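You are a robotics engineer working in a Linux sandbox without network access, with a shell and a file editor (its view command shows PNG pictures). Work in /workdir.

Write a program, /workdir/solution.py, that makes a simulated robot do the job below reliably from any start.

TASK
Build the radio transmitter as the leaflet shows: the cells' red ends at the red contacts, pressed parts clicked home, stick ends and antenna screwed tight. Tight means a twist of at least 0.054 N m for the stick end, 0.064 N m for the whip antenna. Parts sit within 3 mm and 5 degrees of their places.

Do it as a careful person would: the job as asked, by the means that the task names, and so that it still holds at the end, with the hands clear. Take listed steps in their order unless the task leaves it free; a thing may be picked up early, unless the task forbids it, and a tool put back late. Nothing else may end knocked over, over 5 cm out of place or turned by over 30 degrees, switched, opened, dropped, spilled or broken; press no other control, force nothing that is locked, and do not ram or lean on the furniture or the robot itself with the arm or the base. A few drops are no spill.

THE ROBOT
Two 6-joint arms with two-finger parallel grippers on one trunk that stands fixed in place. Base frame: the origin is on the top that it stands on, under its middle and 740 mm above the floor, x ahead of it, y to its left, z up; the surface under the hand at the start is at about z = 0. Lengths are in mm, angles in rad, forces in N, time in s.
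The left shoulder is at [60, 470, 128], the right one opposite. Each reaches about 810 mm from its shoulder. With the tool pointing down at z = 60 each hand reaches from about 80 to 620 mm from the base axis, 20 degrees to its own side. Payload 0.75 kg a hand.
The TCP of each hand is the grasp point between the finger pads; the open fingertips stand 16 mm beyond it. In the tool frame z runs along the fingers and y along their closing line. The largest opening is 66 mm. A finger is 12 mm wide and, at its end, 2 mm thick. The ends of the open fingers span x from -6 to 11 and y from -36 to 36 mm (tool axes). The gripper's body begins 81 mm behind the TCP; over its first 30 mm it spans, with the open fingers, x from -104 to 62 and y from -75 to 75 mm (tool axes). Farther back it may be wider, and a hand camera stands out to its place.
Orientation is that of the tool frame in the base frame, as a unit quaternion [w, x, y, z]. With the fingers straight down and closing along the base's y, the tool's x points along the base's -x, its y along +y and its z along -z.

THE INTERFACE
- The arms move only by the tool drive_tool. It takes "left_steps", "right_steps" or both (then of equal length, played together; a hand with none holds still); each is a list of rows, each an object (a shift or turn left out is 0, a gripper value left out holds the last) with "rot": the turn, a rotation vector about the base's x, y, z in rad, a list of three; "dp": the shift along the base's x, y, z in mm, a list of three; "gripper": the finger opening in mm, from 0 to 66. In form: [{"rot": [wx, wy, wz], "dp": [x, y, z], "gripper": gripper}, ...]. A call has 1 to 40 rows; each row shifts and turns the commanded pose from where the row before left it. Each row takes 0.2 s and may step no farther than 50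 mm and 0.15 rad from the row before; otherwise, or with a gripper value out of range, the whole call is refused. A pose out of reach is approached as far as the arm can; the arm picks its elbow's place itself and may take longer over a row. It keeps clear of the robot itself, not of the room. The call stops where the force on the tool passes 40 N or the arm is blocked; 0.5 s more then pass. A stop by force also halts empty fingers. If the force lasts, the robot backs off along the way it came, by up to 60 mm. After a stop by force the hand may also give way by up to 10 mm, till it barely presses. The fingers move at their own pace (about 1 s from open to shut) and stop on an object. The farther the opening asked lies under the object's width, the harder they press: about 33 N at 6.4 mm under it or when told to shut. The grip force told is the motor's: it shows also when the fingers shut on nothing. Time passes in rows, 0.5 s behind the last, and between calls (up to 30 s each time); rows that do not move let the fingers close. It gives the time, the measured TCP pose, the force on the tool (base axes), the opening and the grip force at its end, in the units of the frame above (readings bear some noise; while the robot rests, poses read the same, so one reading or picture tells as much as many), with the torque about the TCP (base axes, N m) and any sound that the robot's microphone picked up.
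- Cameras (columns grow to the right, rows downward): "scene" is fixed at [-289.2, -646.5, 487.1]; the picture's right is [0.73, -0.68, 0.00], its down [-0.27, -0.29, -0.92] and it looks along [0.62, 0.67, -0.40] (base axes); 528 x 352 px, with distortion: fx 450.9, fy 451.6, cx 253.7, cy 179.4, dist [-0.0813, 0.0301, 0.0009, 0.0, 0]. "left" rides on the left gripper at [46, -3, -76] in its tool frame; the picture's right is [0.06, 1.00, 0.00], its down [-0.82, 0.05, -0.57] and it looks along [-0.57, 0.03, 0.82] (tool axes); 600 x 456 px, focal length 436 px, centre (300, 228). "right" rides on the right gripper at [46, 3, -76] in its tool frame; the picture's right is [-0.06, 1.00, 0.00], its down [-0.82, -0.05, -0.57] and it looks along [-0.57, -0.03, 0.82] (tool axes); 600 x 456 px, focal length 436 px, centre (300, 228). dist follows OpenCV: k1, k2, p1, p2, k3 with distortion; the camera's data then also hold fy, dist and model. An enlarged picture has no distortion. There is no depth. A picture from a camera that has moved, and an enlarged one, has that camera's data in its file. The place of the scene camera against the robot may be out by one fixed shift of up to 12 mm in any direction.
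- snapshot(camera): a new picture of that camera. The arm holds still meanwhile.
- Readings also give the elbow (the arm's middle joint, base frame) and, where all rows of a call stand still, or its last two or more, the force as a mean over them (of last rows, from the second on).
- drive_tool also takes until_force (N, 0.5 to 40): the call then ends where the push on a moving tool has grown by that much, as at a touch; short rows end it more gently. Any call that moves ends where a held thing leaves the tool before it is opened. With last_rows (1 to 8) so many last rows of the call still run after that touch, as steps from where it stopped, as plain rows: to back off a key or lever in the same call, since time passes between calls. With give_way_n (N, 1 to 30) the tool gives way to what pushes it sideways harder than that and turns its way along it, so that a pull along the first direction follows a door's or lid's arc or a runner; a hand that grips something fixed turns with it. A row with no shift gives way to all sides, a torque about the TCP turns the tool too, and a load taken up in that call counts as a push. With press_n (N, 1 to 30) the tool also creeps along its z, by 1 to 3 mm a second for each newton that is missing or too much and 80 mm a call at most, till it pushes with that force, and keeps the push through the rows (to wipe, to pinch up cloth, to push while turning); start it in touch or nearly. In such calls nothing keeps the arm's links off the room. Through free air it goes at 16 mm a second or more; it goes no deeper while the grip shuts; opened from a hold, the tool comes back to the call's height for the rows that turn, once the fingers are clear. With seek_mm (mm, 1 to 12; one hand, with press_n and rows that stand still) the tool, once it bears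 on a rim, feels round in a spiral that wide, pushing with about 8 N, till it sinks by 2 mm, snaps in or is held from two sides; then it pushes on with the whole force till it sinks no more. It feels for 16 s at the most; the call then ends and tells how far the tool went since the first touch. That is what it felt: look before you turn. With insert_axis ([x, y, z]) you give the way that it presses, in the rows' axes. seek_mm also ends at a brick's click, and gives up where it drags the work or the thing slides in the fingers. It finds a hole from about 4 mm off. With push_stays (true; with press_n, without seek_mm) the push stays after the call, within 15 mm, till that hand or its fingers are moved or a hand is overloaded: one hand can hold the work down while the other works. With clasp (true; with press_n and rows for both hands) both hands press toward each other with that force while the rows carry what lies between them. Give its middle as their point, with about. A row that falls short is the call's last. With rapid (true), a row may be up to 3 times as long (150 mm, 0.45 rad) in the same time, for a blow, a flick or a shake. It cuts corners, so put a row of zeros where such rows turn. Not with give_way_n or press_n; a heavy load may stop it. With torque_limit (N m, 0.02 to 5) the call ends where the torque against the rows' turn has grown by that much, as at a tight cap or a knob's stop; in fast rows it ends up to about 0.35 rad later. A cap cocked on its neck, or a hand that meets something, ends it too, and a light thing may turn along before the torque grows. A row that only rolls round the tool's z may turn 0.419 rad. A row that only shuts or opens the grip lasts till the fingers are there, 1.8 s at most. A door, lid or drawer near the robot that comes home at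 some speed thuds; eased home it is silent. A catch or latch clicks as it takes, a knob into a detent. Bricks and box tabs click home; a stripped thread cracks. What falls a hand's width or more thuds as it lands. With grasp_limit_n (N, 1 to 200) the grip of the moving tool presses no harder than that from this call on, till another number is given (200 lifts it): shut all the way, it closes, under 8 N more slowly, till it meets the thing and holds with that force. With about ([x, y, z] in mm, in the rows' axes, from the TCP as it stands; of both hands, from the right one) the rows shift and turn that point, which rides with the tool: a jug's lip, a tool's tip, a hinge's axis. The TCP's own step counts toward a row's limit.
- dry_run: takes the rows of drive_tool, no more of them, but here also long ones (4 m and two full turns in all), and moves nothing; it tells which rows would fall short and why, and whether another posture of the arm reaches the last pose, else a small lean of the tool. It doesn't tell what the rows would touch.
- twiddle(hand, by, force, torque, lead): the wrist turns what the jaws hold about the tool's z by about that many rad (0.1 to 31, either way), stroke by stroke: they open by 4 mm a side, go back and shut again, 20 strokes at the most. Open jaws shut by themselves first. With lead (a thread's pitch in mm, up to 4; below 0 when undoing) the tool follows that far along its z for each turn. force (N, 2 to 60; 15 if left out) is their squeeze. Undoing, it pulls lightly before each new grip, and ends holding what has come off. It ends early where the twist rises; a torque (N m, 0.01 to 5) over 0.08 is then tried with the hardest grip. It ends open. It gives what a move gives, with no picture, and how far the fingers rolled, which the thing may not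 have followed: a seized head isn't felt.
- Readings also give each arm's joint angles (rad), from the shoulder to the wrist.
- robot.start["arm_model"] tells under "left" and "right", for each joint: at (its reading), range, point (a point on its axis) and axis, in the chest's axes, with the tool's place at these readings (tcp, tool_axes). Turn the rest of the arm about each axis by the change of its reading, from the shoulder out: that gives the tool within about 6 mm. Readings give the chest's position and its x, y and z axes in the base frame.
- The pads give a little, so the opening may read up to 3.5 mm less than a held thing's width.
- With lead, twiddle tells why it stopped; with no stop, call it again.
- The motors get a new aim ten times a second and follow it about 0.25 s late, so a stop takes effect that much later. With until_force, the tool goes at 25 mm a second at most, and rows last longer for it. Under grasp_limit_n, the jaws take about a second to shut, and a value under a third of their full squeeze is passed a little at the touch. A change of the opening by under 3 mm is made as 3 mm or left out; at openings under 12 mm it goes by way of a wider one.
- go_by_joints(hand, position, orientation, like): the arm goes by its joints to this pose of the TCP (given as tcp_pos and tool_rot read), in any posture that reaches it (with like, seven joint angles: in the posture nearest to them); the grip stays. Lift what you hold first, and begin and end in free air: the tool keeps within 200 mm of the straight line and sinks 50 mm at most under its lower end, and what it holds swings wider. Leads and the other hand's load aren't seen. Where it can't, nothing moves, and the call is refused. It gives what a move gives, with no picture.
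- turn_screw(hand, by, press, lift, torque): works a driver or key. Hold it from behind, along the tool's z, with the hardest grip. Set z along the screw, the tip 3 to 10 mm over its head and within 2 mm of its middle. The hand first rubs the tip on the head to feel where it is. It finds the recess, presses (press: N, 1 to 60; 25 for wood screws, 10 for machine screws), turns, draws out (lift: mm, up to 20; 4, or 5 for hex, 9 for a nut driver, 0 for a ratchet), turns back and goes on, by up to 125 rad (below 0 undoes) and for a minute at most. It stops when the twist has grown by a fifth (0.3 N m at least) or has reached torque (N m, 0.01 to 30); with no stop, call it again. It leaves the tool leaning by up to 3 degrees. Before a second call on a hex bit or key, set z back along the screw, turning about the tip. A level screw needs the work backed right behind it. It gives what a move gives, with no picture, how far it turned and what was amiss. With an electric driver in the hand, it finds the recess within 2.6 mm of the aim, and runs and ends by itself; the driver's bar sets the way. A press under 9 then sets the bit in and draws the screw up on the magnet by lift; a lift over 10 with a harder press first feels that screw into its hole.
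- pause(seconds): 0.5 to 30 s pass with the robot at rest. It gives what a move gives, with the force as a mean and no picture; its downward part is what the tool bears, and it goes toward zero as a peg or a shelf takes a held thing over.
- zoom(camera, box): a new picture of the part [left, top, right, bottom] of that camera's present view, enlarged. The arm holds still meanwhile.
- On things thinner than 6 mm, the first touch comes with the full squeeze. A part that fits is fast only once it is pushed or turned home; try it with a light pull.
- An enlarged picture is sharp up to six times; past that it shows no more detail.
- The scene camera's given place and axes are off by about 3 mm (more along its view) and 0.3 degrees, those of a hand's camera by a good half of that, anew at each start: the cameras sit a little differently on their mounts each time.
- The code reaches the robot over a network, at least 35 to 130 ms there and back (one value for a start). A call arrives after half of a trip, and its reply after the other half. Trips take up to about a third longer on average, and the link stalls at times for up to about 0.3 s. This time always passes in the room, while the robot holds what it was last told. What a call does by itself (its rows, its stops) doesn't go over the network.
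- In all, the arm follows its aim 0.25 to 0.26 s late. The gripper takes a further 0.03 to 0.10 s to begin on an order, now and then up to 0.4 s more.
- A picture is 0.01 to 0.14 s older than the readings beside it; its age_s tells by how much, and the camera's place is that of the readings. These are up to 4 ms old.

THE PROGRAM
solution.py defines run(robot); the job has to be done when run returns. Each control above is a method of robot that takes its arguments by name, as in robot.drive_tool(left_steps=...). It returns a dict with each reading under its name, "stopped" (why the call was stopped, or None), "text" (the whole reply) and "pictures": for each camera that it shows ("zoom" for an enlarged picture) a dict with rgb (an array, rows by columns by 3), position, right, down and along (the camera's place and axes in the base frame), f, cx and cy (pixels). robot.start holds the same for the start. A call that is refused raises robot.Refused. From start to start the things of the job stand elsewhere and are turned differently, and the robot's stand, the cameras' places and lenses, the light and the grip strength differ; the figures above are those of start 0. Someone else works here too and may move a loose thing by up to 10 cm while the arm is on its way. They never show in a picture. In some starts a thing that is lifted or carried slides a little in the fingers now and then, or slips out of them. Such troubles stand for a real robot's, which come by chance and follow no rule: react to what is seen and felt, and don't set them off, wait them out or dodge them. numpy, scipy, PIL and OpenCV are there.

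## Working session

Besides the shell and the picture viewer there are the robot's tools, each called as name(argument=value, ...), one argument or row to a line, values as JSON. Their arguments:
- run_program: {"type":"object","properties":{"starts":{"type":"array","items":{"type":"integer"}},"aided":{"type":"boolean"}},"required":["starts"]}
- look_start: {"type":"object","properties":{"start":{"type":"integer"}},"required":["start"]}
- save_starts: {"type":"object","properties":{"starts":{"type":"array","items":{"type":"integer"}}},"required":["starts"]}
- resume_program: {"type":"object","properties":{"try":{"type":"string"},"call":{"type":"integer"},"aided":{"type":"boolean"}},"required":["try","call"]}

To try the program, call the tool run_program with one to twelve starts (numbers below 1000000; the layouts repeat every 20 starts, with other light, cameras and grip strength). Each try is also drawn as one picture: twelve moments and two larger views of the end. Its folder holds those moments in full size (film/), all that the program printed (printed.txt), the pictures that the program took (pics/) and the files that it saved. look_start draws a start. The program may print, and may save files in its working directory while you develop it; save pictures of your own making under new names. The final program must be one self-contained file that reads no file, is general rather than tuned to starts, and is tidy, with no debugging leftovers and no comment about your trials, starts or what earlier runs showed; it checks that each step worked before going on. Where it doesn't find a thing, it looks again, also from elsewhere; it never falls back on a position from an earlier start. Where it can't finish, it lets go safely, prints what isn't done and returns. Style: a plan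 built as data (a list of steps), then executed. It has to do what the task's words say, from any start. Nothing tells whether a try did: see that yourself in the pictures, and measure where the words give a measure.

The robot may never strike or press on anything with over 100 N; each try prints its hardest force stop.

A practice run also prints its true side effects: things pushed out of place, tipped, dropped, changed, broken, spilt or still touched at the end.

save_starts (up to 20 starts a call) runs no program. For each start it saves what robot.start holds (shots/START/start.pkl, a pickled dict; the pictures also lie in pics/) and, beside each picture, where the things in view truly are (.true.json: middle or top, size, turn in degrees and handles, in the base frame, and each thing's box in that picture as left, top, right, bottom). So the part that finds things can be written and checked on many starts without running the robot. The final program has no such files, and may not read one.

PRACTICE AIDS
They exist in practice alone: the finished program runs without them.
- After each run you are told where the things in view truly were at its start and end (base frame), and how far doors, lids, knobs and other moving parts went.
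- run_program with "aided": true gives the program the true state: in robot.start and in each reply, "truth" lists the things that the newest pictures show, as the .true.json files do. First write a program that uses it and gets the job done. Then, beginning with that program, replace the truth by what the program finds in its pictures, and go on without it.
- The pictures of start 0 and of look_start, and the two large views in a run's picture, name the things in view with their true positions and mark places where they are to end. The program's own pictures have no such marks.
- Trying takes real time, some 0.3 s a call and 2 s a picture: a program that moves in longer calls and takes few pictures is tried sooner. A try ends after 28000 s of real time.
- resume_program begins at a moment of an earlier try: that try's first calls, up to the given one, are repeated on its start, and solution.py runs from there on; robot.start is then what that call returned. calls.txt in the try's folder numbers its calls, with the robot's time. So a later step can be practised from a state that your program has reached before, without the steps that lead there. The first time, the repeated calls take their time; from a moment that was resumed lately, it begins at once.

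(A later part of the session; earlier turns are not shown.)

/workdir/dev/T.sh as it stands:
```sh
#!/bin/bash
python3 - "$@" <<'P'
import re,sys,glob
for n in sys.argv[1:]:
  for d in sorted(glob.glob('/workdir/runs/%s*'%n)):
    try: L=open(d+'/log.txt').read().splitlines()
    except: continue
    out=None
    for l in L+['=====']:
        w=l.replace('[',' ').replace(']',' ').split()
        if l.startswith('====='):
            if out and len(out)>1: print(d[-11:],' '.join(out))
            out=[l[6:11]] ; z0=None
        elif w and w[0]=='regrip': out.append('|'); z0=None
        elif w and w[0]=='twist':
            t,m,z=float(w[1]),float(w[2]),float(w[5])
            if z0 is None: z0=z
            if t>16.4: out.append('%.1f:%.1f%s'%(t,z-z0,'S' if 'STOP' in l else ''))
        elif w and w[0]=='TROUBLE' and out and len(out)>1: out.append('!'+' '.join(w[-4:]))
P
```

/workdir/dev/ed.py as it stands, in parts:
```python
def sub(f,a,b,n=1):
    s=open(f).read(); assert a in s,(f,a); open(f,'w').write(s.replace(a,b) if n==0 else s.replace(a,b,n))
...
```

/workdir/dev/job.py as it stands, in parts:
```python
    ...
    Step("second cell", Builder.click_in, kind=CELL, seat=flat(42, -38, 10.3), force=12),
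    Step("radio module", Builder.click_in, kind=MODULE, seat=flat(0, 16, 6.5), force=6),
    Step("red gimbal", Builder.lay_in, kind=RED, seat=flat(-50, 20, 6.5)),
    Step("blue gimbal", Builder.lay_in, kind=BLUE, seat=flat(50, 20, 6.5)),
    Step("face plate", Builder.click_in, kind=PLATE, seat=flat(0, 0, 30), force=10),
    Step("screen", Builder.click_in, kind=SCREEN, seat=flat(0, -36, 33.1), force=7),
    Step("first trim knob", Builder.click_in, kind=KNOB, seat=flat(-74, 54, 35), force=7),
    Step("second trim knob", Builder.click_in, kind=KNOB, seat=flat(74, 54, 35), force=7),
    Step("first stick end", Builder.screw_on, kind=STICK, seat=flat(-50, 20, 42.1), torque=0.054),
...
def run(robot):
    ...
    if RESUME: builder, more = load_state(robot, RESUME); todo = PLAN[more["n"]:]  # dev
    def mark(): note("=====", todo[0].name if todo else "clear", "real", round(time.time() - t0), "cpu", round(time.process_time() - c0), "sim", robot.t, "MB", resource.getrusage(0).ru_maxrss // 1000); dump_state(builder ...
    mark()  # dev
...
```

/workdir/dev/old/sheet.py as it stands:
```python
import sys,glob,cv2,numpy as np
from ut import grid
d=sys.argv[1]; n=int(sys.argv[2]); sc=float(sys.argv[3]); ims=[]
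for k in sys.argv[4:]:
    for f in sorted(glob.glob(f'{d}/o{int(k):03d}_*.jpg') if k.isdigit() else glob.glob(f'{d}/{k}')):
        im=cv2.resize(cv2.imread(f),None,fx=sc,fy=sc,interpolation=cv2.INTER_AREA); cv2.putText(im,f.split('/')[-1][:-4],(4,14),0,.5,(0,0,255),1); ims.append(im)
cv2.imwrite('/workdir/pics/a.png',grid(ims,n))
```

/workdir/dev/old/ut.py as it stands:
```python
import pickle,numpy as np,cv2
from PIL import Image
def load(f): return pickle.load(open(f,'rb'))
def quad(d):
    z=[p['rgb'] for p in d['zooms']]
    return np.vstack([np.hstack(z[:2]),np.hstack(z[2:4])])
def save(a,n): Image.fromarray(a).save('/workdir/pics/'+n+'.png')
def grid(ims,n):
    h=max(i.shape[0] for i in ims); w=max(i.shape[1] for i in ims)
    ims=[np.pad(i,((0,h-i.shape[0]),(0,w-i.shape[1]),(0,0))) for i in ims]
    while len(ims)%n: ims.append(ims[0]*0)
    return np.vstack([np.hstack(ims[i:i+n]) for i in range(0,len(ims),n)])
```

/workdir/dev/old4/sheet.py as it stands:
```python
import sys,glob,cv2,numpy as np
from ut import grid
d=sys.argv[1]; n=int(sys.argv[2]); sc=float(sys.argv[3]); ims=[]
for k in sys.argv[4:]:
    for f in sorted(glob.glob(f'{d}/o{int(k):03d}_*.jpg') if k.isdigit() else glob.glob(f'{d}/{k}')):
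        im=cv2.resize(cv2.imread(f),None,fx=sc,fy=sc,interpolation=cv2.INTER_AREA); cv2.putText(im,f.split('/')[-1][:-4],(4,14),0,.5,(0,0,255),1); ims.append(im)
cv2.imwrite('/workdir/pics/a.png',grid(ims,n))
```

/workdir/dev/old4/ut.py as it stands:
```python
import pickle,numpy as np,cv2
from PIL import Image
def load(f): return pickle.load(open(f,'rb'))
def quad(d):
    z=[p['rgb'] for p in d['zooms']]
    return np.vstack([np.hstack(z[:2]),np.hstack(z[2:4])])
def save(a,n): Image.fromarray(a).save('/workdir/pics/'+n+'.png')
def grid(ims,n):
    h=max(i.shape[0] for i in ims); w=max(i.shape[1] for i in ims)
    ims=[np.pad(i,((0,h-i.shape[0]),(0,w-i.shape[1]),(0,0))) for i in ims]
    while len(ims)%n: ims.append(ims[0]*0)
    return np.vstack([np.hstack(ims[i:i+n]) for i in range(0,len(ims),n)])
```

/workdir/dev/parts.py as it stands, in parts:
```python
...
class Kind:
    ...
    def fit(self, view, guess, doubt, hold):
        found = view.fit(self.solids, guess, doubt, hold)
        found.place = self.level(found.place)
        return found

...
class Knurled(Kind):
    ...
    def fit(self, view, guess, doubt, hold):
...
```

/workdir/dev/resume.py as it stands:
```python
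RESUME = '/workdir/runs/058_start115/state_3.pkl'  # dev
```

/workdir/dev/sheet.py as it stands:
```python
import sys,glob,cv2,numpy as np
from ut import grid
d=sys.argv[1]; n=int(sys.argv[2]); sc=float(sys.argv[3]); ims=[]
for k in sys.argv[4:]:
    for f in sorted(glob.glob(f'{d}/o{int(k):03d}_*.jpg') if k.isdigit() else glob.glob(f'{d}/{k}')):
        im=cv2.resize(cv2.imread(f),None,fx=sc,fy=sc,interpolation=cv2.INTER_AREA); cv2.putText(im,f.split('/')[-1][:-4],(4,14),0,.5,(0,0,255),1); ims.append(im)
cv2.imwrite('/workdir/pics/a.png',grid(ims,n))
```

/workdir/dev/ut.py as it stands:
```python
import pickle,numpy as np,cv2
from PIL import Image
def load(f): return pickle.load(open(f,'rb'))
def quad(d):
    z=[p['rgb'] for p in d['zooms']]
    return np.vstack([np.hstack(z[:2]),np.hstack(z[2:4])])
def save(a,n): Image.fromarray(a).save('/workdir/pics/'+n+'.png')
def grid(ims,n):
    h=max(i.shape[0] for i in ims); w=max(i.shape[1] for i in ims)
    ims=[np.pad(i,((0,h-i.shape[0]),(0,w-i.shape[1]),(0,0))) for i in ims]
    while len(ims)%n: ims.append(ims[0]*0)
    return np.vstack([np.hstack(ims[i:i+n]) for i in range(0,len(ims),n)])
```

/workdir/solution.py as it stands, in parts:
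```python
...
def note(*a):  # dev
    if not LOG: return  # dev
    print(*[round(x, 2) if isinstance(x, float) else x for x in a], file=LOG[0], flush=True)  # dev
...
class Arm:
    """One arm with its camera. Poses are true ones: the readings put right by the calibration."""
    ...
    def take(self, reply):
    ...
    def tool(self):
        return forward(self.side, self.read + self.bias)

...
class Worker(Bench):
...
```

```bash
cd /workdir; awk '$1>=126 && $1<=134' runs/058_start115/rows.txt | cut -c1-170; cd dev; python3 - <<'E'
from ed import *
sub('job.py',"6.5), force=6)","6.5), force=15)")
sub('job.py',"30), force=10)","30), force=34)")
sub('job.py',"(-74, 54, 35), force=7)","(-74, 54, 35), force=20)")
sub('job.py',"(74, 54, 35), force=7)","(74, 54, 35), force=20)")
sub('job.py','''    def mark():''','''    if RESUME and HACK: exec(HACK)  # dev
    def mark():''')
E
cat > b.sh <<'E'
#!/bin/bash
# b.sh [state.pkl] [hack]
cd /workdir/dev; printf "RESUME = '%s'  # dev\nHACK = '%s'  # dev\n" "$1" "$2" > resume.py; ./mk.sh geom.py kin.py fit.py shapes.py arm.py find.py parts.py bench.py devtools.py work.py resume.py job.py; cd ..; python3 -c "import solution"
E
```

```text
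126 line 4929 right 2 dp [-0.41 -0.44 -2.47] rot [-0.19  0.15 -0.01] {} -> [290.4, -49.0, 34.1] [-3.4, -6.8, 23.7] [1.098, 0.681, 0.0, 1.211, -0.068, 1.452, 2.71] 156.8
127 line 4987 right 2 dp [-0.3  -0.32 -2.34] rot [-0.13  0.11 -0.01] {} -> [290.5, -48.8, 30.2] [-1.4, -3.3, 24.0] [1.098, 0.688, 0.0, 1.211, -0.068, 1.447, 2.71] 157.8
128 line 5045 right 2 dp [ 0.62  0.67 -1.5 ] rot [ 0.28 -0.22  0.01] {} -> [290.4, -48.6, 29.6] [-1.3, -3.6, 28.2] [1.098, 0.688, 0.0, 1.211, -0.068, 1.445, 2.71] 158.8
129 line 5104 right 2 dp [-0.41 -0.44 -2.13] rot [-0.19  0.15 -0.01] {} -> [290.4, -48.2, 22.5] [-3.4, -8.4, 19.5] [1.098, 0.698, 0.0, 1.218, -0.066, 1.429, 2.712] 159.8
130 line 5163 right 4 dp [ 4.29  4.62 17.7 ] rot [ 1.94 -1.54  0.08] {} -> [290.4, -48.2, 22.7] [-4.1, -7.1, 6.5] [1.098, 0.7, 0.0, 1.216, -0.066, 1.431, 2.712] 161.1
131 line 5180 right 5 dp [ 0.  0. 35.] rot [0. 0. 0.] {} -> [287.6, -49.0, 40.6] [1.4, 0.5, -5.9] [1.103, 0.691, 0.0, 1.173, -0.066, 1.51, 2.709] 162.9
132 line 5228 right 6 dp [-0.16 -2.26 62.21] rot [-0.08 -0.16  0.38] {'rapid': False} -> [287.6, -49.4, 101.4] [0.2, 3.1, -5.3] [1.103, 0.641, 0.0, 1.056, -0.066, 1.681, 
133 line 5228 right 7 dp [-24.98  39.84 119.22] rot [49.76 -0.36 -2.04] {'rapid': True} -> [267.0, -6.9, 227.0] [5.7, 8.2, 2.2] [1.031, 0.145, 0.0, 1.52, 0.382, 0.942, 2.
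```

```bash
cd /workdir/dev; ./b.sh /workdir/runs/058_start115/state_3.pkl 'a = builder.right; a.take(robot.start); a.heard = []; builder.busy = a; builder.case = flat(250.7, -16.3, 0, math.pi / 2); builder.placed = Part(CELL, builder.case, spread(1, 1)); builder.placed.seat = todo[0].details["seat"]; del todo[1:]'; grep -n "HACK" ../solution.py | cut -c1-120
```

```text
1819:HACK = 'a = builder.right; a.take(robot.start); a.heard = []; builder.busy = a; builder.case = flat(250.7, -16.3, 0
2133:    if RESUME and HACK: exec(HACK)  # dev
```

resume_program(
  try="058_start115",
  call=131,
)

```text
start 115: the program ran to its end; ended at 189 s after 26 calls; force stops 0; side effects: none; picture: runs/060_start115/film.png
truly, at the start (base frame, mm): transmitter case middle [277.0, -3.0, 22.0], turned -85.0 degrees; red gimbal middle [390.0, -179.0, 28.0], turned -90.0 degrees; blue gimbal middle [390.0, -259.0, 28.0], turned -90.0 degrees; face plate middle [335.0, 242.0, 19.0], turned -99.0 degrees; radio module middle [165.0, 274.0, 9.0], turned 174.0 degrees; stick end middle [342.0, -163.0, 12.0], turned 69.0 degrees; trim knob middle [312.0, -178.0, 13.0], turned -124.0 degrees; stick end middle [294.0, -232.0, 12.0], turned -48.0 degrees; trim knob middle [427.0, -292.0, 13.0], turned -153.0 degrees; round cell middle [176.0, -322.0, 9.0], turned 90.0 degrees; whip antenna middle [390.0, -325.0, 40.0], turned -90.0 degrees; gimbal tray middle [320.0, -245.0, 8.0], turned -90.0 degrees; transmitter leaflet middle [558.0, 19.0, 133.0], turned -89.0 degrees; face plate tray middle [299.0, 248.0, 7.0], turned -99.0 degrees
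truly, at the end (base frame, mm): transmitter case middle [255.0, -14.0, 22.0], turned 90.0 degrees; red gimbal middle [390.0, -179.0, 28.0], turned -90.0 degrees; blue gimbal middle [390.0, -259.0, 28.0], turned -90.0 degrees; face plate middle [335.0, 242.0, 19.0], turned -99.0 degrees; screen middle [229.0, 305.0, 12.0], turned -99.0 degrees; radio module middle [165.0, 274.0, 9.0], turned 174.0 degrees; stick end middle [342.0, -163.0, 12.0], turned 69.0 degrees; trim knob middle [312.0, -178.0, 13.0], turned -124.0 degrees; round cell middle [167.0, -181.0, 9.0], turned -178.0 degrees; stick end middle [294.0, -232.0, 12.0], turned -48.0 degrees; trim knob middle [427.0, -292.0, 13.0], turned -153.0 degrees; round cell middle [293.0, -56.0, 20.0], turned 91.0 degrees; whip antenna middle [390.0, -325.0, 40.0], turned -90.0 degrees; face plate tray middle [299.0, 248.0, 7.0], turned -99.0 degrees; gimbal tray middle [320.0, -245.0, 8.0], turned -90.0 degrees
the transmitter is built
```

```bash
cd /workdir; cut -c1-160 runs/060_start115/log.txt; cd dev; python3 sheet.py ../runs/060_start115 3 0.7 1 2 3 4 5
```

```text
===== first cell real 0 cpu 0 sim 0 MB 206
STATE 14 call 0
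sight [0.8] 565 [ 0.96  0.57 -0.52  0.08 -0.01  0.12]
      pic 1
set 0.82 179 [-0.16  0.13 -0.08 -0.18 -2.92 -0.41]
      pic 2
sight [0.8] 416 [ 0.    0.08 -0.18 -0.11 -0.05 -0.07]
      pic 3
   down 18 [ 1.54 -0.74 -1.12  0.21 -0.02 -0.17] [0.2 0.5 2.3] 0.0
   down 10 [ 1.41 -1.25 -0.64  0.14  0.02 -0.29] [1.  1.3 2.4] 0.0
   down 5 [ 0.83 -0.17  0.03  0.17 -0.04 -0.32] [0.5 0.9 2.7] 0.0
   down 2 [ 0.38  0.19  0.77  0.15 -0.01 -0.5 ] [ 1.1 -0.3  4.3] 1.6
   press 0.79 8.97 [290.06 -43.32] [2.7 1.4 8.2] 4.8
   press 2.46 8.9 [289.95 -43.17] [1.1 1.1 8.5] 4.8
   press 2.66 6.68 [290.07 -43.74] [1.3 1.6 7.3] 4.8
   press 3.27 5.85 [289.61 -43.71] [ 0.6 -0.6  8.1] 4.8
   press 3.06 3.61 [289.8 -43.2] [1.3 2.4 7.9] 5.0
   SAID right heard: snap
   press 2.83 1.82 [289.52 -43.02] [0.8 0.3 6.4] 5.0
pushed (20, 0, 17.6) [-0.16  0.13  3.92 -0.2  -8.65 -0.41] 1.82 ['snap']
sight [0.84] 494 [-0.15 -0.1   0.16 -0.14  0.04 -0.  ]
      pic 4
set 0.72 131 [ 0.31  0.29  0.59  0.36 -1.39  0.16]
      pic 5
===== clear real 26 cpu 1 sim 180.7 MB 225
STATE 15 call 21
===== end real 32 cpu 1 sim 188.8
```

View /workdir/pics/a.png

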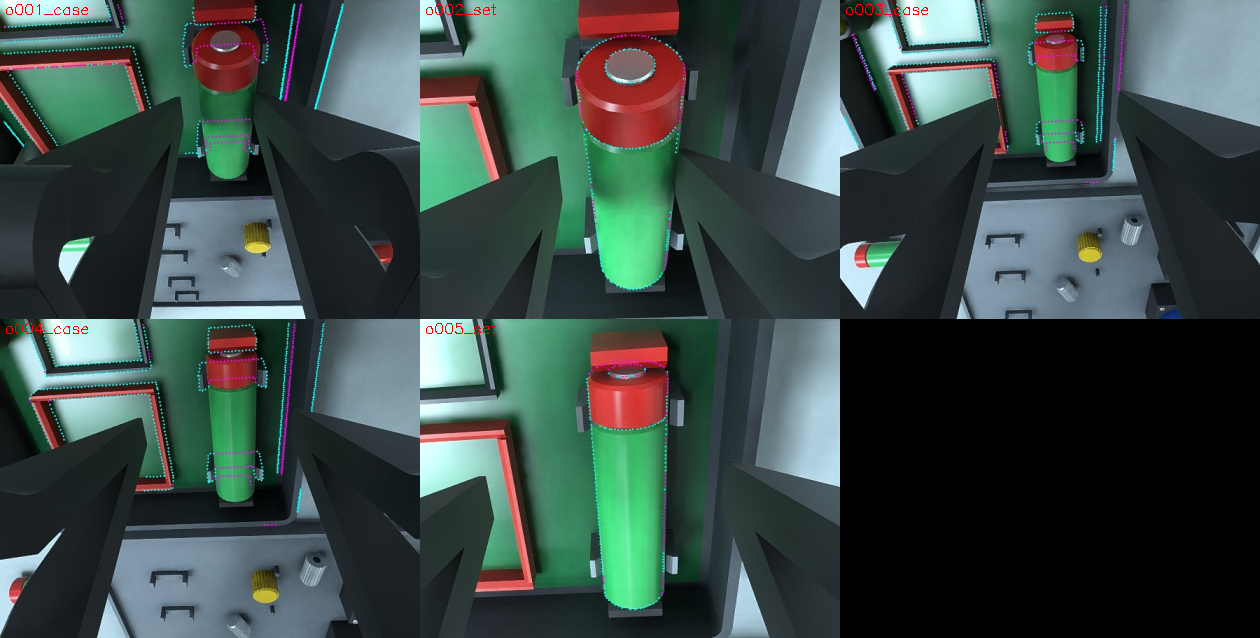

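```bash
cd /workdir; for n in 036 037 038 039 040 041 042 043 044 045 046 047 048 049 050 051 052 053 055 058; do for d in runs/${n}_*; do [ -f $d/printed.txt ] && grep -H -E "slipped|slid too" $d/printed.txt | sed 's/runs\///; s/\/printed.txt//' | while read l; do echo "$l  => $(tail -1 $d/printed.txt | cut -c1-40)"; done; done; done 2>/dev/null; echo; cat runs/05[02358]_*/printed.txt | sed 's/^[^:]*: //' | sort | uniq -c | sort -rn
```

```text
037_start64:second stick end: the stick end slipped out of the fingers  => not done: second stick end, whip antenna
037_start69:whip antenna: the whip antenna slipped out of the fingers  => the transmitter is built
037_start69:whip antenna: the whip antenna slipped out of the fingers  => the transmitter is built
037_start69:whip antenna: the whip antenna slipped out of the fingers  => the transmitter is built
039_start69:second stick end: the stick end slipped out of the fingers  => the transmitter is built
040_start58:radio module: the radio module has slid too far in the fingers  => not done: second stick end, whip antenna
040_start59:blue gimbal: the blue gimbal slipped out of the fingers  => not done: second trim knob, first stick 
040_start59:blue gimbal: the blue gimbal has slid too far in the fingers  => not done: second trim knob, first stick 
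040_start60:face plate: the face plate has slid too far in the fingers  => not done: second stick end, whip antenna
044_start61:second cell: the cell has slid too far in the fingers  => the transmitter is built
044_start66:face plate: the face plate slipped out of the fingers  => not done: second stick end, whip antenna
044_start79:set the case within reach: the case slipped out of the fingers  => the transmitter is built
050_start71:first cell: the cell slipped out of the fingers  => the transmitter is built
050_start76:first cell: the cell has slid too far in the fingers  => the transmitter is built
050_start76:first cell: the cell has slid too far in the fingers  => the transmitter is built
050_start84:second cell: the cell slipped out of the fingers  => the transmitter is built
050_start84:face plate: the face plate slipped out of the fingers  => the transmitter is built
052_start88:second cell: the cell has slid too far in the fingers  => the transmitter is built
052_start88:screen: the screen slipped out of the fingers  => the transmitter is built
053_start102:blue gimbal: the blue gimbal has slid too far in the fingers  => the transmitter is built
053_start91:set the case within reach: the case slipped out of the fingers  => the transmitter is built
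055_start105:second cell: the cell slipped out of the fingers  => not done: blue gimbal, face plate, scree
055_start105:blue gimbal: the blue gimbal slipped out of the fingers  => not done: blue gimbal, face plate, scree
055_start108:second cell: the cell has slid too far in the fingers  => the transmitter is built
058_start114:first cell: the cell has slid too far in the fingers  => the transmitter is built
058_start119:first cell: the cell slipped out of the fingers  => the transmitter is built
058_start120:set the case within reach: the case slipped out of the fingers  => the transmitter is built
058_start122:first stick end: the stick end slipped out of the fingers  => the transmitter is built

     46 the transmitter is built
     11 the case is not where it was
      5 the left hand was held up on its way
      5 the cell has slid too far in the fingers
      5 the blue gimbal is not to be seen
      4 the stick end has moved
      4 the cell slipped out of the fingers
      4 the case is not to be seen
      2 the radio module has moved
      2 the fingers don't get hold of the trim knob
      2 the cell doesn't click home
      2 the case slipped out of the fingers
      2 the blue gimbal has moved
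      1 the trim knob has moved
      1 the trim knob doesn't enter its seat
      1 the stick end slipped out of the fingers
      1 the screen slipped out of the fingers
      1 the red gimbal has moved
      1 the fingers don't get hold of the cell
      1 the face plate slipped out of the fingers
      1 the cell has moved
      1 the blue gimbal slipped out of the fingers
      1 the blue gimbal has slid too far in the fingers
      1 screen, first trim knob, second trim knob, first stick end, second stick end, whip antenna
      1 first cell, second cell, radio module, red gimbal, blue gimbal, face plate, screen, first trim knob, second trim knob, first stick end, second stick end, whip antenna
      1 face plate, screen, first trim knob, second trim knob, first stick end, second stick end, whip antenna
      1 blue gimbal, face plate, screen, first trim knob, second trim knob, first stick end, second stick end, whip antenna
```

```bash
cd /workdir; python3 - <<'E'
import glob,re
for d in sorted(glob.glob('runs/0[345]*')):
    try: log=open(d+'/log.txt').read(); rows=open(d+'/rows.txt').read().splitlines()
    except: continue
    for m in re.finditer(r'TROUBLE (.*slipped).*',log):
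        pos=m.start()
        R=[r for r in rows if r.split()[1]=='line' and int(r.split()[2])<=pos]
        print(d[5:],m[1][:50])
        for r in R[-3:-0 or None]:
            if int(r.split()[2])>pos-1500: print('     ',re.sub(r'\s+',' ',r)[:135], r.split()[-1])
E
```

```text
044_start66 face plate the face plate slipped
      319 line 16567 left 2 dp [0. 0. 0.] rot [0. 0. 0.] {'grasp_limit_n': 200} -> [353.8, 362.0, 36.7] [0.6, -1.3, 5.4] [0.4, -0.084, 0.0, 2 350.3
      320 line 16600 left 4 dp [ 0. 0. 22.] rot [0. 0. 0.] {} -> [349.1, 364.7, 49.1] [-0.4, -0.5, -6.2] [0.4, -0.122, 0.0, 2.391, -0.138, 0. 351.6
      321 line 16600 left 4 dp [-1.76 2.49 62.96] rot [ 0.29 -0.14 0.51] {'rapid': False} -> [348.8, 367.3, 112.3] [-2.8, 1.6, -0.9] [0.4, -0 353.7
044_start79 set the case within reach the case slipped
      45 line 1154 right 2 dp [0. 0. 0.] rot [0. 0. 0.] {'grasp_limit_n': 200} -> [334.2, -64.9, 33.0] [-1.5, -3.4, 4.2] [0.976, 0.571, 0.0,  51.8
      46 line 1185 right 4 dp [ 0. 0. 22.] rot [0. 0. 0.] {} -> [331.5, -68.7, 38.1] [1.1, 1.1, -6.6] [0.976, 0.571, 0.0, 1.377, 0.0, 1.227,  53.2
      47 line 1185 right 3 dp [ 0.2 0.33 42.37] rot [ 0.86 -0.58 0.02] {'rapid': False} -> [332.7, -65.8, 81.4] [2.8, 4.5, 1.7] [0.976, 0.522 55.0
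050_start71 first cell the cell slipped
      90 line 3015 right 2 dp [0. 0. 0.] rot [0. 0. 0.] {'grasp_limit_n': 200} -> [294.2, -212.4, 24.8] [0.7, 1.6, 3.7] [0.829, 0.185, 0.0, 2 122.8
      91 line 3047 right 4 dp [ 0. 0. 22.] rot [0. 0. 0.] {} -> [291.7, -216.0, 36.4] [0.1, 1.5, -4.6] [0.829, 0.162, 0.0, 2.046, 0.005, 0.95 124.2
      92 line 3047 right 4 dp [-1.77 -1.8 70.01] rot [0.02 0.02 0.05] {'rapid': False} -> [291.6, -216.1, 107.9] [3.3, 2.0, 1.6] [0.829, 0.04 126.1
050_start84 second cell the cell slipped
      185 line 8897 right 2 dp [0. 0. 0.] rot [0. 0. 0.] {'grasp_limit_n': 200} -> [157.5, -221.0, 14.0] [0.6, -1.1, 3.4] [1.089, 0.075, 0.0, 234.3
      186 line 8932 right 4 dp [ 0. 0. 22.] rot [0. 0. 0.] {} -> [153.8, -226.7, 28.7] [-0.2, -1.4, -5.6] [1.089, 0.033, 0.0, 2.278, 0.176, 1 235.7
      187 line 8932 right 4 dp [ 1.02 -2.46 73.2 ] rot [-0.29 -0.68 -1.1 ] {'rapid': False} -> [154.7, -227.1, 103.0] [-0.1, 1.3, 0.9] [1.089 237.5
050_start84 face plate the face plate slipped
      416 line 21502 left 4 dp [ 0. 0. 22.] rot [0. 0. 0.] {} -> [387.9, 348.0, 45.7] [-0.1, -0.5, -7.0] [0.393, 0.035, 0.0, 2.201, -0.099, 0 500.9
      417 line 21502 left 4 dp [-3.31 -0.99 66.62] rot [-0.41 0.13 -0.83] {'rapid': False} -> [386.9, 346.3, 110.5] [-0.5, -0.4, -5.5] [0.389 502.3
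      418 line 21502 left 37 dp [-127.85 -338.76 -3.19] rot [-51. 71.01 252.68] {'rapid': False} -> [331.5, 200.9, 117.5] [1.2, -1.2, 1.0] [0 506.6
052_start88 screen the screen slipped
      416 line 21492 left 4 dp [ 0. 0. 22.] rot [0. 0. 0.] {} -> [202.3, 328.4, 43.6] [0.4, -1.8, -5.2] [0.789, -0.26, 0.0, 2.517, -0.007, 0. 471.7
      417 line 21492 left 4 dp [-1.4 1.76 64. ] rot [ 0.05 -0.05 0.13] {'rapid': False} -> [202.7, 328.1, 107.8] [1.5, -0.9, -4.7] [0.789, -0 473.1
      418 line 21492 left 10 dp [ 80.75 -301.72 -2.54] rot [ 0.32 -3.28 105.96] {'rapid': True} -> [288.3, 26.1, 104.7] [-0.1, -2.3, -0.4] [1 476.2
055_start105 second cell the cell slipped
      139 line 6097 right 2 dp [0. 0. 0.] rot [0. 0. 0.] {'grasp_limit_n': 200} -> [172.4, -283.9, 16.9] [1.8, 1.8, 7.0] [0.894, -0.026, 0.0, 172.9
      140 line 6129 right 4 dp [ 0. 0. 22.] rot [0. 0. 0.] {} -> [169.2, -288.2, 33.1] [-0.3, 0.7, -5.8] [0.89, -0.075, 0.0, 2.403, 0.171, 1. 174.3
      141 line 6129 right 4 dp [-1.53 -2.08 71.1 ] rot [-0.03 -0.03 -0.04] {'rapid': False} -> [168.9, -289.5, 104.5] [-2.0, -1.5, -1.0] [0.8 176.2
055_start105 blue gimbal the blue gimbal slipped
      300 line 14869 right 4 dp [ 0. 0. 22.] rot [0. 0. 0.] {} -> [311.5, -179.3, 39.4] [-0.3, 1.0, -5.6] [0.735, 0.222, 0.0, 1.97, 0.305, 0. 346.2
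      301 line 14869 right 4 dp [-1.8 -1.84 73.09] rot [-0.04 -0.03 -0.04] {'rapid': False} -> [311.8, -179.2, 113.8] [0.5, 0.5, -4.4] [0.733 347.6
      302 line 14869 right 6 dp [-113.46 129.24 -8.5 ] rot [-0.94 -0.56 72.11] {'rapid': True} -> [198.9, -52.0, 112.7] [-0.4, -1.4, -1.4] [1 349.5
058_start119 first cell the cell slipped
      61 line 2003 right 2 dp [0. 0. 0.] rot [0. 0. 0.] {'grasp_limit_n': 200} -> [238.4, -190.4, 26.8] [-0.4, -0.3, 6.9] [0.963, 0.131, 0.0, 75.0
      62 line 2038 right 4 dp [ 0. 0. 22.] rot [0. 0. 0.] {} -> [235.1, -194.0, 39.4] [0.8, 0.5, -6.4] [0.963, 0.105, 0.0, 2.115, 0.087, 0.93 76.4
      63 line 2038 right 4 dp [-0.61 -2.12 67.41] rot [-0.13 -0.15 -0.18] {'rapid': False} -> [235.4, -194.7, 106.7] [1.1, 2.5, 0.5] [0.962,  78.4
058_start120 set the case within reach the case slipped
      61 line 1591 right 2 dp [ -2.04 -1.45 -25.5 ] rot [-1.51 0.2 -0.14] {'rapid': False} -> [324.2, -32.3, 67.3] [0.9, 1.8, -0.2] [1.042, 0 76.9
      62 line 1591 right 1 dp [ -0.56 0.02 -14.88] rot [-0.53 0.46 0.38] {} -> [324.1, -31.4, 56.0] [0.2, 0.4, 2.9] [1.042, 0.639, 0.0, 1.196 77.6
      63 line 1658 right 1 dp [-0.49 -0.89 -8.45] rot [0. 0. 0.] {} -> [323.7, -31.6, 52.3] [0.9, 2.2, 2.6] [1.042, 0.637, 0.0, 1.208, -0.033 78.2
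058_start122 first stick end the stick end slipped
      659 line 35706 right 9 dp [0. 0. 0.] rot [ 2.18 2.56 -51.46] {'torque_limit': np.float64(0.074)} -> [310.4, -31.8, 65.1] [-1.2, -2.4, 3 759.6
      660 line 35772 right 9 dp [0. 0. 0.] rot [ 2.23 2.5 -51.46] {'torque_limit': np.float64(0.074)} -> [306.1, -32.7, 64.2] [-1.1, -0.1, 5. 762.9
      661 line 35838 right 9 dp [0. 0. 0.] rot [ 1.57 1.83 -51.51] {'torque_limit': np.float64(0.074)} -> [299.8, -29.7, 63.5] [-0.9, -2.1, - 765.3
```

```bash
cd /workdir; awk '/===== first stick/{p=1} /===== second stick/{p=0} p' runs/058_start122/log.txt | grep -E "=====|twist|regrip|TROUBLE|^set |SAID|sight" | cut -c1-150 | tail -50; dev/T.sh 058 | cut -c1-220
```

```text
===== first stick end real 782 cpu 39 sim 578.5 MB 329
   SAID right stopped in row 9 (right hand): the force on the tool changed by as much as was asked; the commanded pose now lies on the row's line, as 
set down [-0.52  0.03  0.5  -0.12  0.1   0.27] [ 2.1 -0.3  1.7] stopped in row 9 (right hand): the force on the tool changed by as much as was asked; 
   SAID right stopped in row 9 (right hand): the force on the tool changed by as much as was asked; the commanded pose now lies on the row's line, as 
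set down [ 1.25  0.89  0.35  0.21 -0.46 -0.16] [ 2.5 -1.2  1.4] stopped in row 9 (right hand): the force on the tool changed by as much as was asked; 
sight [0.79] 313 [-0.76  0.26  0.74 -0.06 -0.07  0.01]
sight [0.73] 277 [ 0.08 -0.06 -0.21 -0.01 -0.03  0.04]
sight [0.78] 346 [ 0.26 -0.08  0.2  -0.04 -0.04  0.06]
set 0.77 147 [-0.11 -0.09  0.27  0.51  0.36 -0.06]
sight [0.83] 386 [-0.17  0.16  0.14 -0.04  0.01  0.05]
regrip 10.8 [ 0.04 -0.42  0.58  1.63 -1.02 -0.02]
   twist 1.78 0.01 [304.72 -37.37  63.52] [3.9 5.8 9.3] 10.8 
   twist 3.55 0.06 [309.94 -39.88  62.57] [4.  4.7 8.7] 10.9 
   twist 5.35 0.05 [306.48 -43.93  61.21] [3.1 4.5 9.1] 10.8 
sight [0.8] 343 [ 0.12 -0.05 -0.12 -0.06 -0.01 -0.02]
regrip 10.6 [-0.92 -0.33 -1.04  0.06  0.01 -0.01]
   twist 7.14 0.02 [304.21 -35.66  61.81] [1.2 1.9 5.8] 10.6 
   twist 8.93 0.05 [310.8  -38.83  61.69] [0.8 0.4 7.5] 10.6 
   twist 10.73 0.04 [306.57 -43.9   61.59] [2.5 2.2 9.5] 10.6 
sight [0.81] 354 [-0.13 -0.07 -0.09 -0.01 -0.05 -0.11]
regrip 10.8 [-0.07  0.53  1.95  1.68 -0.81  0.28]
   twist 12.53 0.06 [304.88 -37.98  64.68] [-3.3 -6.6  8.4] 10.8 
   twist 14.31 0.0 [309.01 -39.73  64.22] [ 2.5  2.6 10.1] 10.8 
   twist 16.12 0.01 [306.47 -42.11  63.03] [ 0.7 -0.7  8.2] 10.8 
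sight [0.79] 329 [ 0.   -0.13  0.05 -0.   -0.01  0.02]
regrip 10.8 [ 0.97  0.78  2.53  1.15 -0.43  0.2 ]
   twist 17.02 -0.01 [304.12 -40.1   65.89] [-0.1  0.1  3.7] 10.6 
   twist 17.91 0.06 [305.34 -39.28  66.13] [0.3 0.7 2.8] 10.6 
   twist 18.81 0.08 [306.6  -39.88  65.65] [-1.2 -2.4  3.1] 11.2 
   twist 19.72 -0.01 [302.36 -40.65  64.87] [-1.1 -0.1  5. ] 9.2 
   SAID right stopped in row 6 (right hand): the held thing left the tool; the commanded pose is now the measured one
TROUBLE first stick end the stick end slipped out of the fingers 
sight [0.92] 395 [-0.    0.05  0.06 -0.03  0.01 -0.03]
set 0.79 124 [ 0.01  0.28  0.06  0.04 -0.32  0.  ]
sight [0.78] 337 [ 0.71  0.14 -0.72  0.01 -0.03 -0.19]
regrip 10.8 [ 0.18 -0.1  -0.54  1.01 -0.34  0.22]
   SAID right stopped in row 3 (right hand): the torque grew by the amount asked; the commanded pose is now the measured one
   twist 19.77 0.03 [304.45 -42.39  62.54] [-1.5 -3.5 -1.9] 10.8 STOP
   SAID right stopped in row 2 (right hand): the torque grew by the amount asked; the commanded pose is now the measured one
   twist 19.8 -0.01 [303.98 -42.54  62.64] [-1.8 -3.1 -1.1] 10.8 STOP
sight [0.78] 331 [-0.1   0.06  0.08 -0.02 -0.    0.05]
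set 0.76 146 [-0.24  0.    0.3   0.15  0.2   0.01]
58_start114 first | | | | 17.1:0.0 18.0:-0.0 18.9:-2.0 19.8:-3.6
58_start114 secon | | | | 17.1:0.0 18.0:-0.1 18.9:-0.4 19.8:-1.8 20.7:-4.2
58_start114 whip  | | | | 17.1:0.0 18.0:-0.1 18.9:-0.4S 18.9:-0.5S
58_start116 first | | | | 17.1:0.0 18.0:0.1 18.8:-0.6S 18.9:-0.5S
58_start116 secon | | | | 17.1:0.0 17.9:-0.1 18.3:-0.4S 18.3:-0.4S
58_start116 whip  | | | | 17.1:0.0 17.9:0.0 18.8:-0.7 19.7:-1.6 20.6:-4.4
58_start117 first | | | | 17.1:0.0 17.9:-0.1 18.7:0.3S 19.5:-1.4S
58_start117 secon | | | | 17.1:0.0 18.0:0.1 18.5:0.1S 18.7:-0.1S
58_start117 whip  | | | | 17.0:0.0 17.9:-0.0 18.4:0.0S 18.5:-0.2S
58_start118 first | | | | 17.1:0.0 18.0:0.1 18.5:0.1S 18.5:0.0S
58_start118 secon | | | | 17.1:0.0 18.0:-0.1 18.7:-0.1S 18.7:-0.4S
58_start118 whip  | | | | 17.1:0.0 18.0:-0.2 18.7:-0.0S 18.8:-0.1S
58_start119 first | | | | 17.0:0.0 17.9:0.1 18.8:-0.1 19.7:-1.4 20.6:-3.4
58_start119 secon | | | | 17.0:0.0 17.9:-0.1 18.8:-0.2S 18.9:-0.3S
58_start119 whip  | | | | 17.0:0.0 17.9:-0.0 18.3:-0.1S 18.6:-0.2S
58_start120 first | | | | 17.1:0.0 17.9:0.2 18.7:-0.4S 18.7:-0.5S
58_start120 secon | | | | 17.1:0.0 18.0:-0.0 18.7:-0.1S 18.8:-0.5S
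58_start120 whip  | | | | 17.1:0.0 17.9:0.3 18.4:-0.2S 18.6:-0.5S
58_start122 first | | | | 17.0:0.0 17.9:0.2 18.8:-0.2 19.7:-1.0 !out of the fingers | 19.8:0.0S 19.8:0.1S
58_start122 secon | | | | 17.0:0.0 17.9:0.1 18.8:-0.8 19.1:-0.9S 19.9:-1.3S
58_start122 whip  | | | | 17.0:0.0 17.9:0.0 18.8:-0.3 19.6:-2.2S 19.6:-2.3S
58_start123 first | | | | 17.1:0.0 17.9:0.1 18.8:-0.5S 18.9:-0.6S
58_start123 secon | | | | 17.1:0.0 18.0:-0.0 18.9:-0.8 19.8:-2.1 20.2:-2.8S 20.3:-2.8S
58_start123 whip  | | | | 17.1:0.0 17.9:-0.1 18.8:-0.2S 18.8:-0.2S
58_start124 first | | | | 17.1:0.0 18.0:0.6 18.9:0.7 19.8:0.6 20.7:0.8 21.6:-0.8 | 21.9:0.0S 21.9:-0.2S
58_start124 secon | | | | 17.1:0.0 18.0:0.7 18.8:0.8S 18.8:0.4S
58_start124 whip  | | | | 17.1:0.0 18.0:-0.2 18.9:0.2 19.8:0.6 20.7:-0.7 21.6:-1.1 | 22.5:0.0 23.4:-0.2 24.3:-0.2 25.2:-0.8 26.1:-2.9
```

```bash
cd /workdir/dev; grep -n "def move" -A44 arm.py | tail -16; head -12 arm.py; cat mk.sh
```

```text
108-        for first in range(0, len(rows), 40):
109-            reply = self.drive(rows[first:first + 40], rapid=rapid)
110-            if reply["stopped"]:
111-                break
112-        return reply
113-
114-    def shift(self, step, turn=(0, 0, 0), pace=20.0, opening=None, **options):
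115-        """A plain shift of the command, for short ways; the fingers first go to the opening, if one is given."""
116-        before, height, count = self.read, self.tool[2, 3], int(max(norm(step) / pace, norm(turn) / 0.1)) + 1
117-        rows = [{"dp": list(np.divide(step, count)), "rot": list(np.divide(turn, count))}] * count
118-        self.drive(([] if opening is None else [{"gripper": float(min(opening, 66))}]) + rows, **options)
119-        self.way = np.where(np.abs(self.read - before) > 2e-3, np.sign(self.read - before), self.way)
120-        if height - self.tool[2, 3] > max(-0.85 * step[2], 4):
121-            self.glide = self.glide[-6:] + [self.force[2]]
122-
123-    def load(self):
from kin import *
from fit import *
from shapes import *

# ---------------------------------------------------------------- moving and looking

SAG = np.array([0, -15, -8, 0, 0, 0]) * 1e-3  # a resting joint's command minus its angle
PLAY = np.array([2, 9, 5, 2, 2.5, 2.5]) * 1e-3  # how far friction lets the command run ahead of that
STIFFNESS = np.array([70, 265, 235, 30, 50, 10]) * 1e3  # N mm a radian
HAND_CORNERS = np.array([(x, y, z) for x in (-104, 62) for y in (-75, 75) for z in (-81, -130)]
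                        + [(x, y, 16) for x in (-3, 9) for y in (-36, 36)], float)
HAND_BALLS = np.array([(0, y, z, radius) for y in (-30, 30) for z, radius in ((-35, 13), (-87, 26), (-165, 64))])
#!/bin/bash
# joins modules into solution.py
cd /workdir/dev; cat "$@" | grep -v -E '^from (geom|fit|kin|arm|shapes|find|bench|parts|job|work) import' > ../solution.py
```

```bash
cd /workdir/dev; cat > drops.py <<'E'
# practice only: lets parts fall now and then, to exercise the recoveries
_rng = np.random.default_rng(int(abs(builder_seed) * 10))
_left = {k for k, p in DROP_ODDS.items() if _rng.random() < p}
_pick, _drive = Worker.pick, Arm.drive
def _pick2(self, arm, part, grasp, width):
    _pick(self, arm, part, grasp, width)
    if part.kind.name in _left and (part.seat is not None or part.kind.name == "case" or _rng.random() < 0.3):
        _left.discard(part.kind.name)
        part.drop_in = 3 if _rng.random() < 0.45 else int(_rng.integers(5, 16))
def _drive2(self, rows, **options):
    n = getattr(self.held, "drop_in", None)
    if n is not None:
        if n <= len(rows) or ("rapid" not in options):
            n = max(1, min(n, len(rows)))
            rows = [dict(r) for r in rows[:n]]; rows[-1]["gripper"] = float(min(66, self.held.width + 6))
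            self.take(self.robot.drive_tool(**{self.side + "_steps": rows}, rapid=options.get("rapid", False)))
            note("DROPPED", self.held.kind.name, self.tool[:3, 3])
            return _drive(self, [{"gripper": 0.0}, {}])
        self.held.drop_in = n - len(rows)
    return _drive(self, rows, **options)
Worker.pick, Arm.drive = _pick2, _drive2
E
sed -i 's/    if RESUME and HACK: exec(HACK)  # dev/    if HACK: exec(HACK)  # dev/' job.py
sed -i 's/elif w\[0\]==.pressed.:/elif w[0]=="DROPPED": out.append("<<"+l+">>")\n    &/' S.sh
cat > bd.sh <<'E'
#!/bin/bash
# bd.sh 'odds dict'
./b.sh "" "globals().update(builder_seed=robot.start[\"left_tcp_pos\"][0] + 7 * robot.start[\"right_tcp_pos\"][1] + 1000 * robot.start[\"pictures\"][\"scene\"][\"f\"], DROP_ODDS=$1); exec(open(\"/workdir/dev/drops.py\").read(), globals())"
E
chmod +x bd.sh; ./bd.sh '{"cell": 0.4, "radio module": 1, "red gimbal": 0.3, "blue gimbal": 0.3, "face plate": 0.6, "screen": 1, "trim knob": 0.7, "stick end": 0.5, "whip antenna": 0.7}'; grep -n "^HACK" ../solution.py
```

```text
1819:HACK = 'globals().update(builder_seed=robot.start["left_tcp_pos"][0] + 7 * robot.start["right_tcp_pos"][1] + 1000 * robot.start["pictures"]["scene"]["f"], DROP_ODDS={"cell": 0.4, "radio module": 1, "red gimbal": 0.3, "blue gimbal": 0.3, "face plate": 0.6, "screen": 1, "trim knob": 0.7, "stick end": 0.5, "whip antenna": 0.7}); exec(open("/workdir/dev/drops.py").read(), globals())'  # dev
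```

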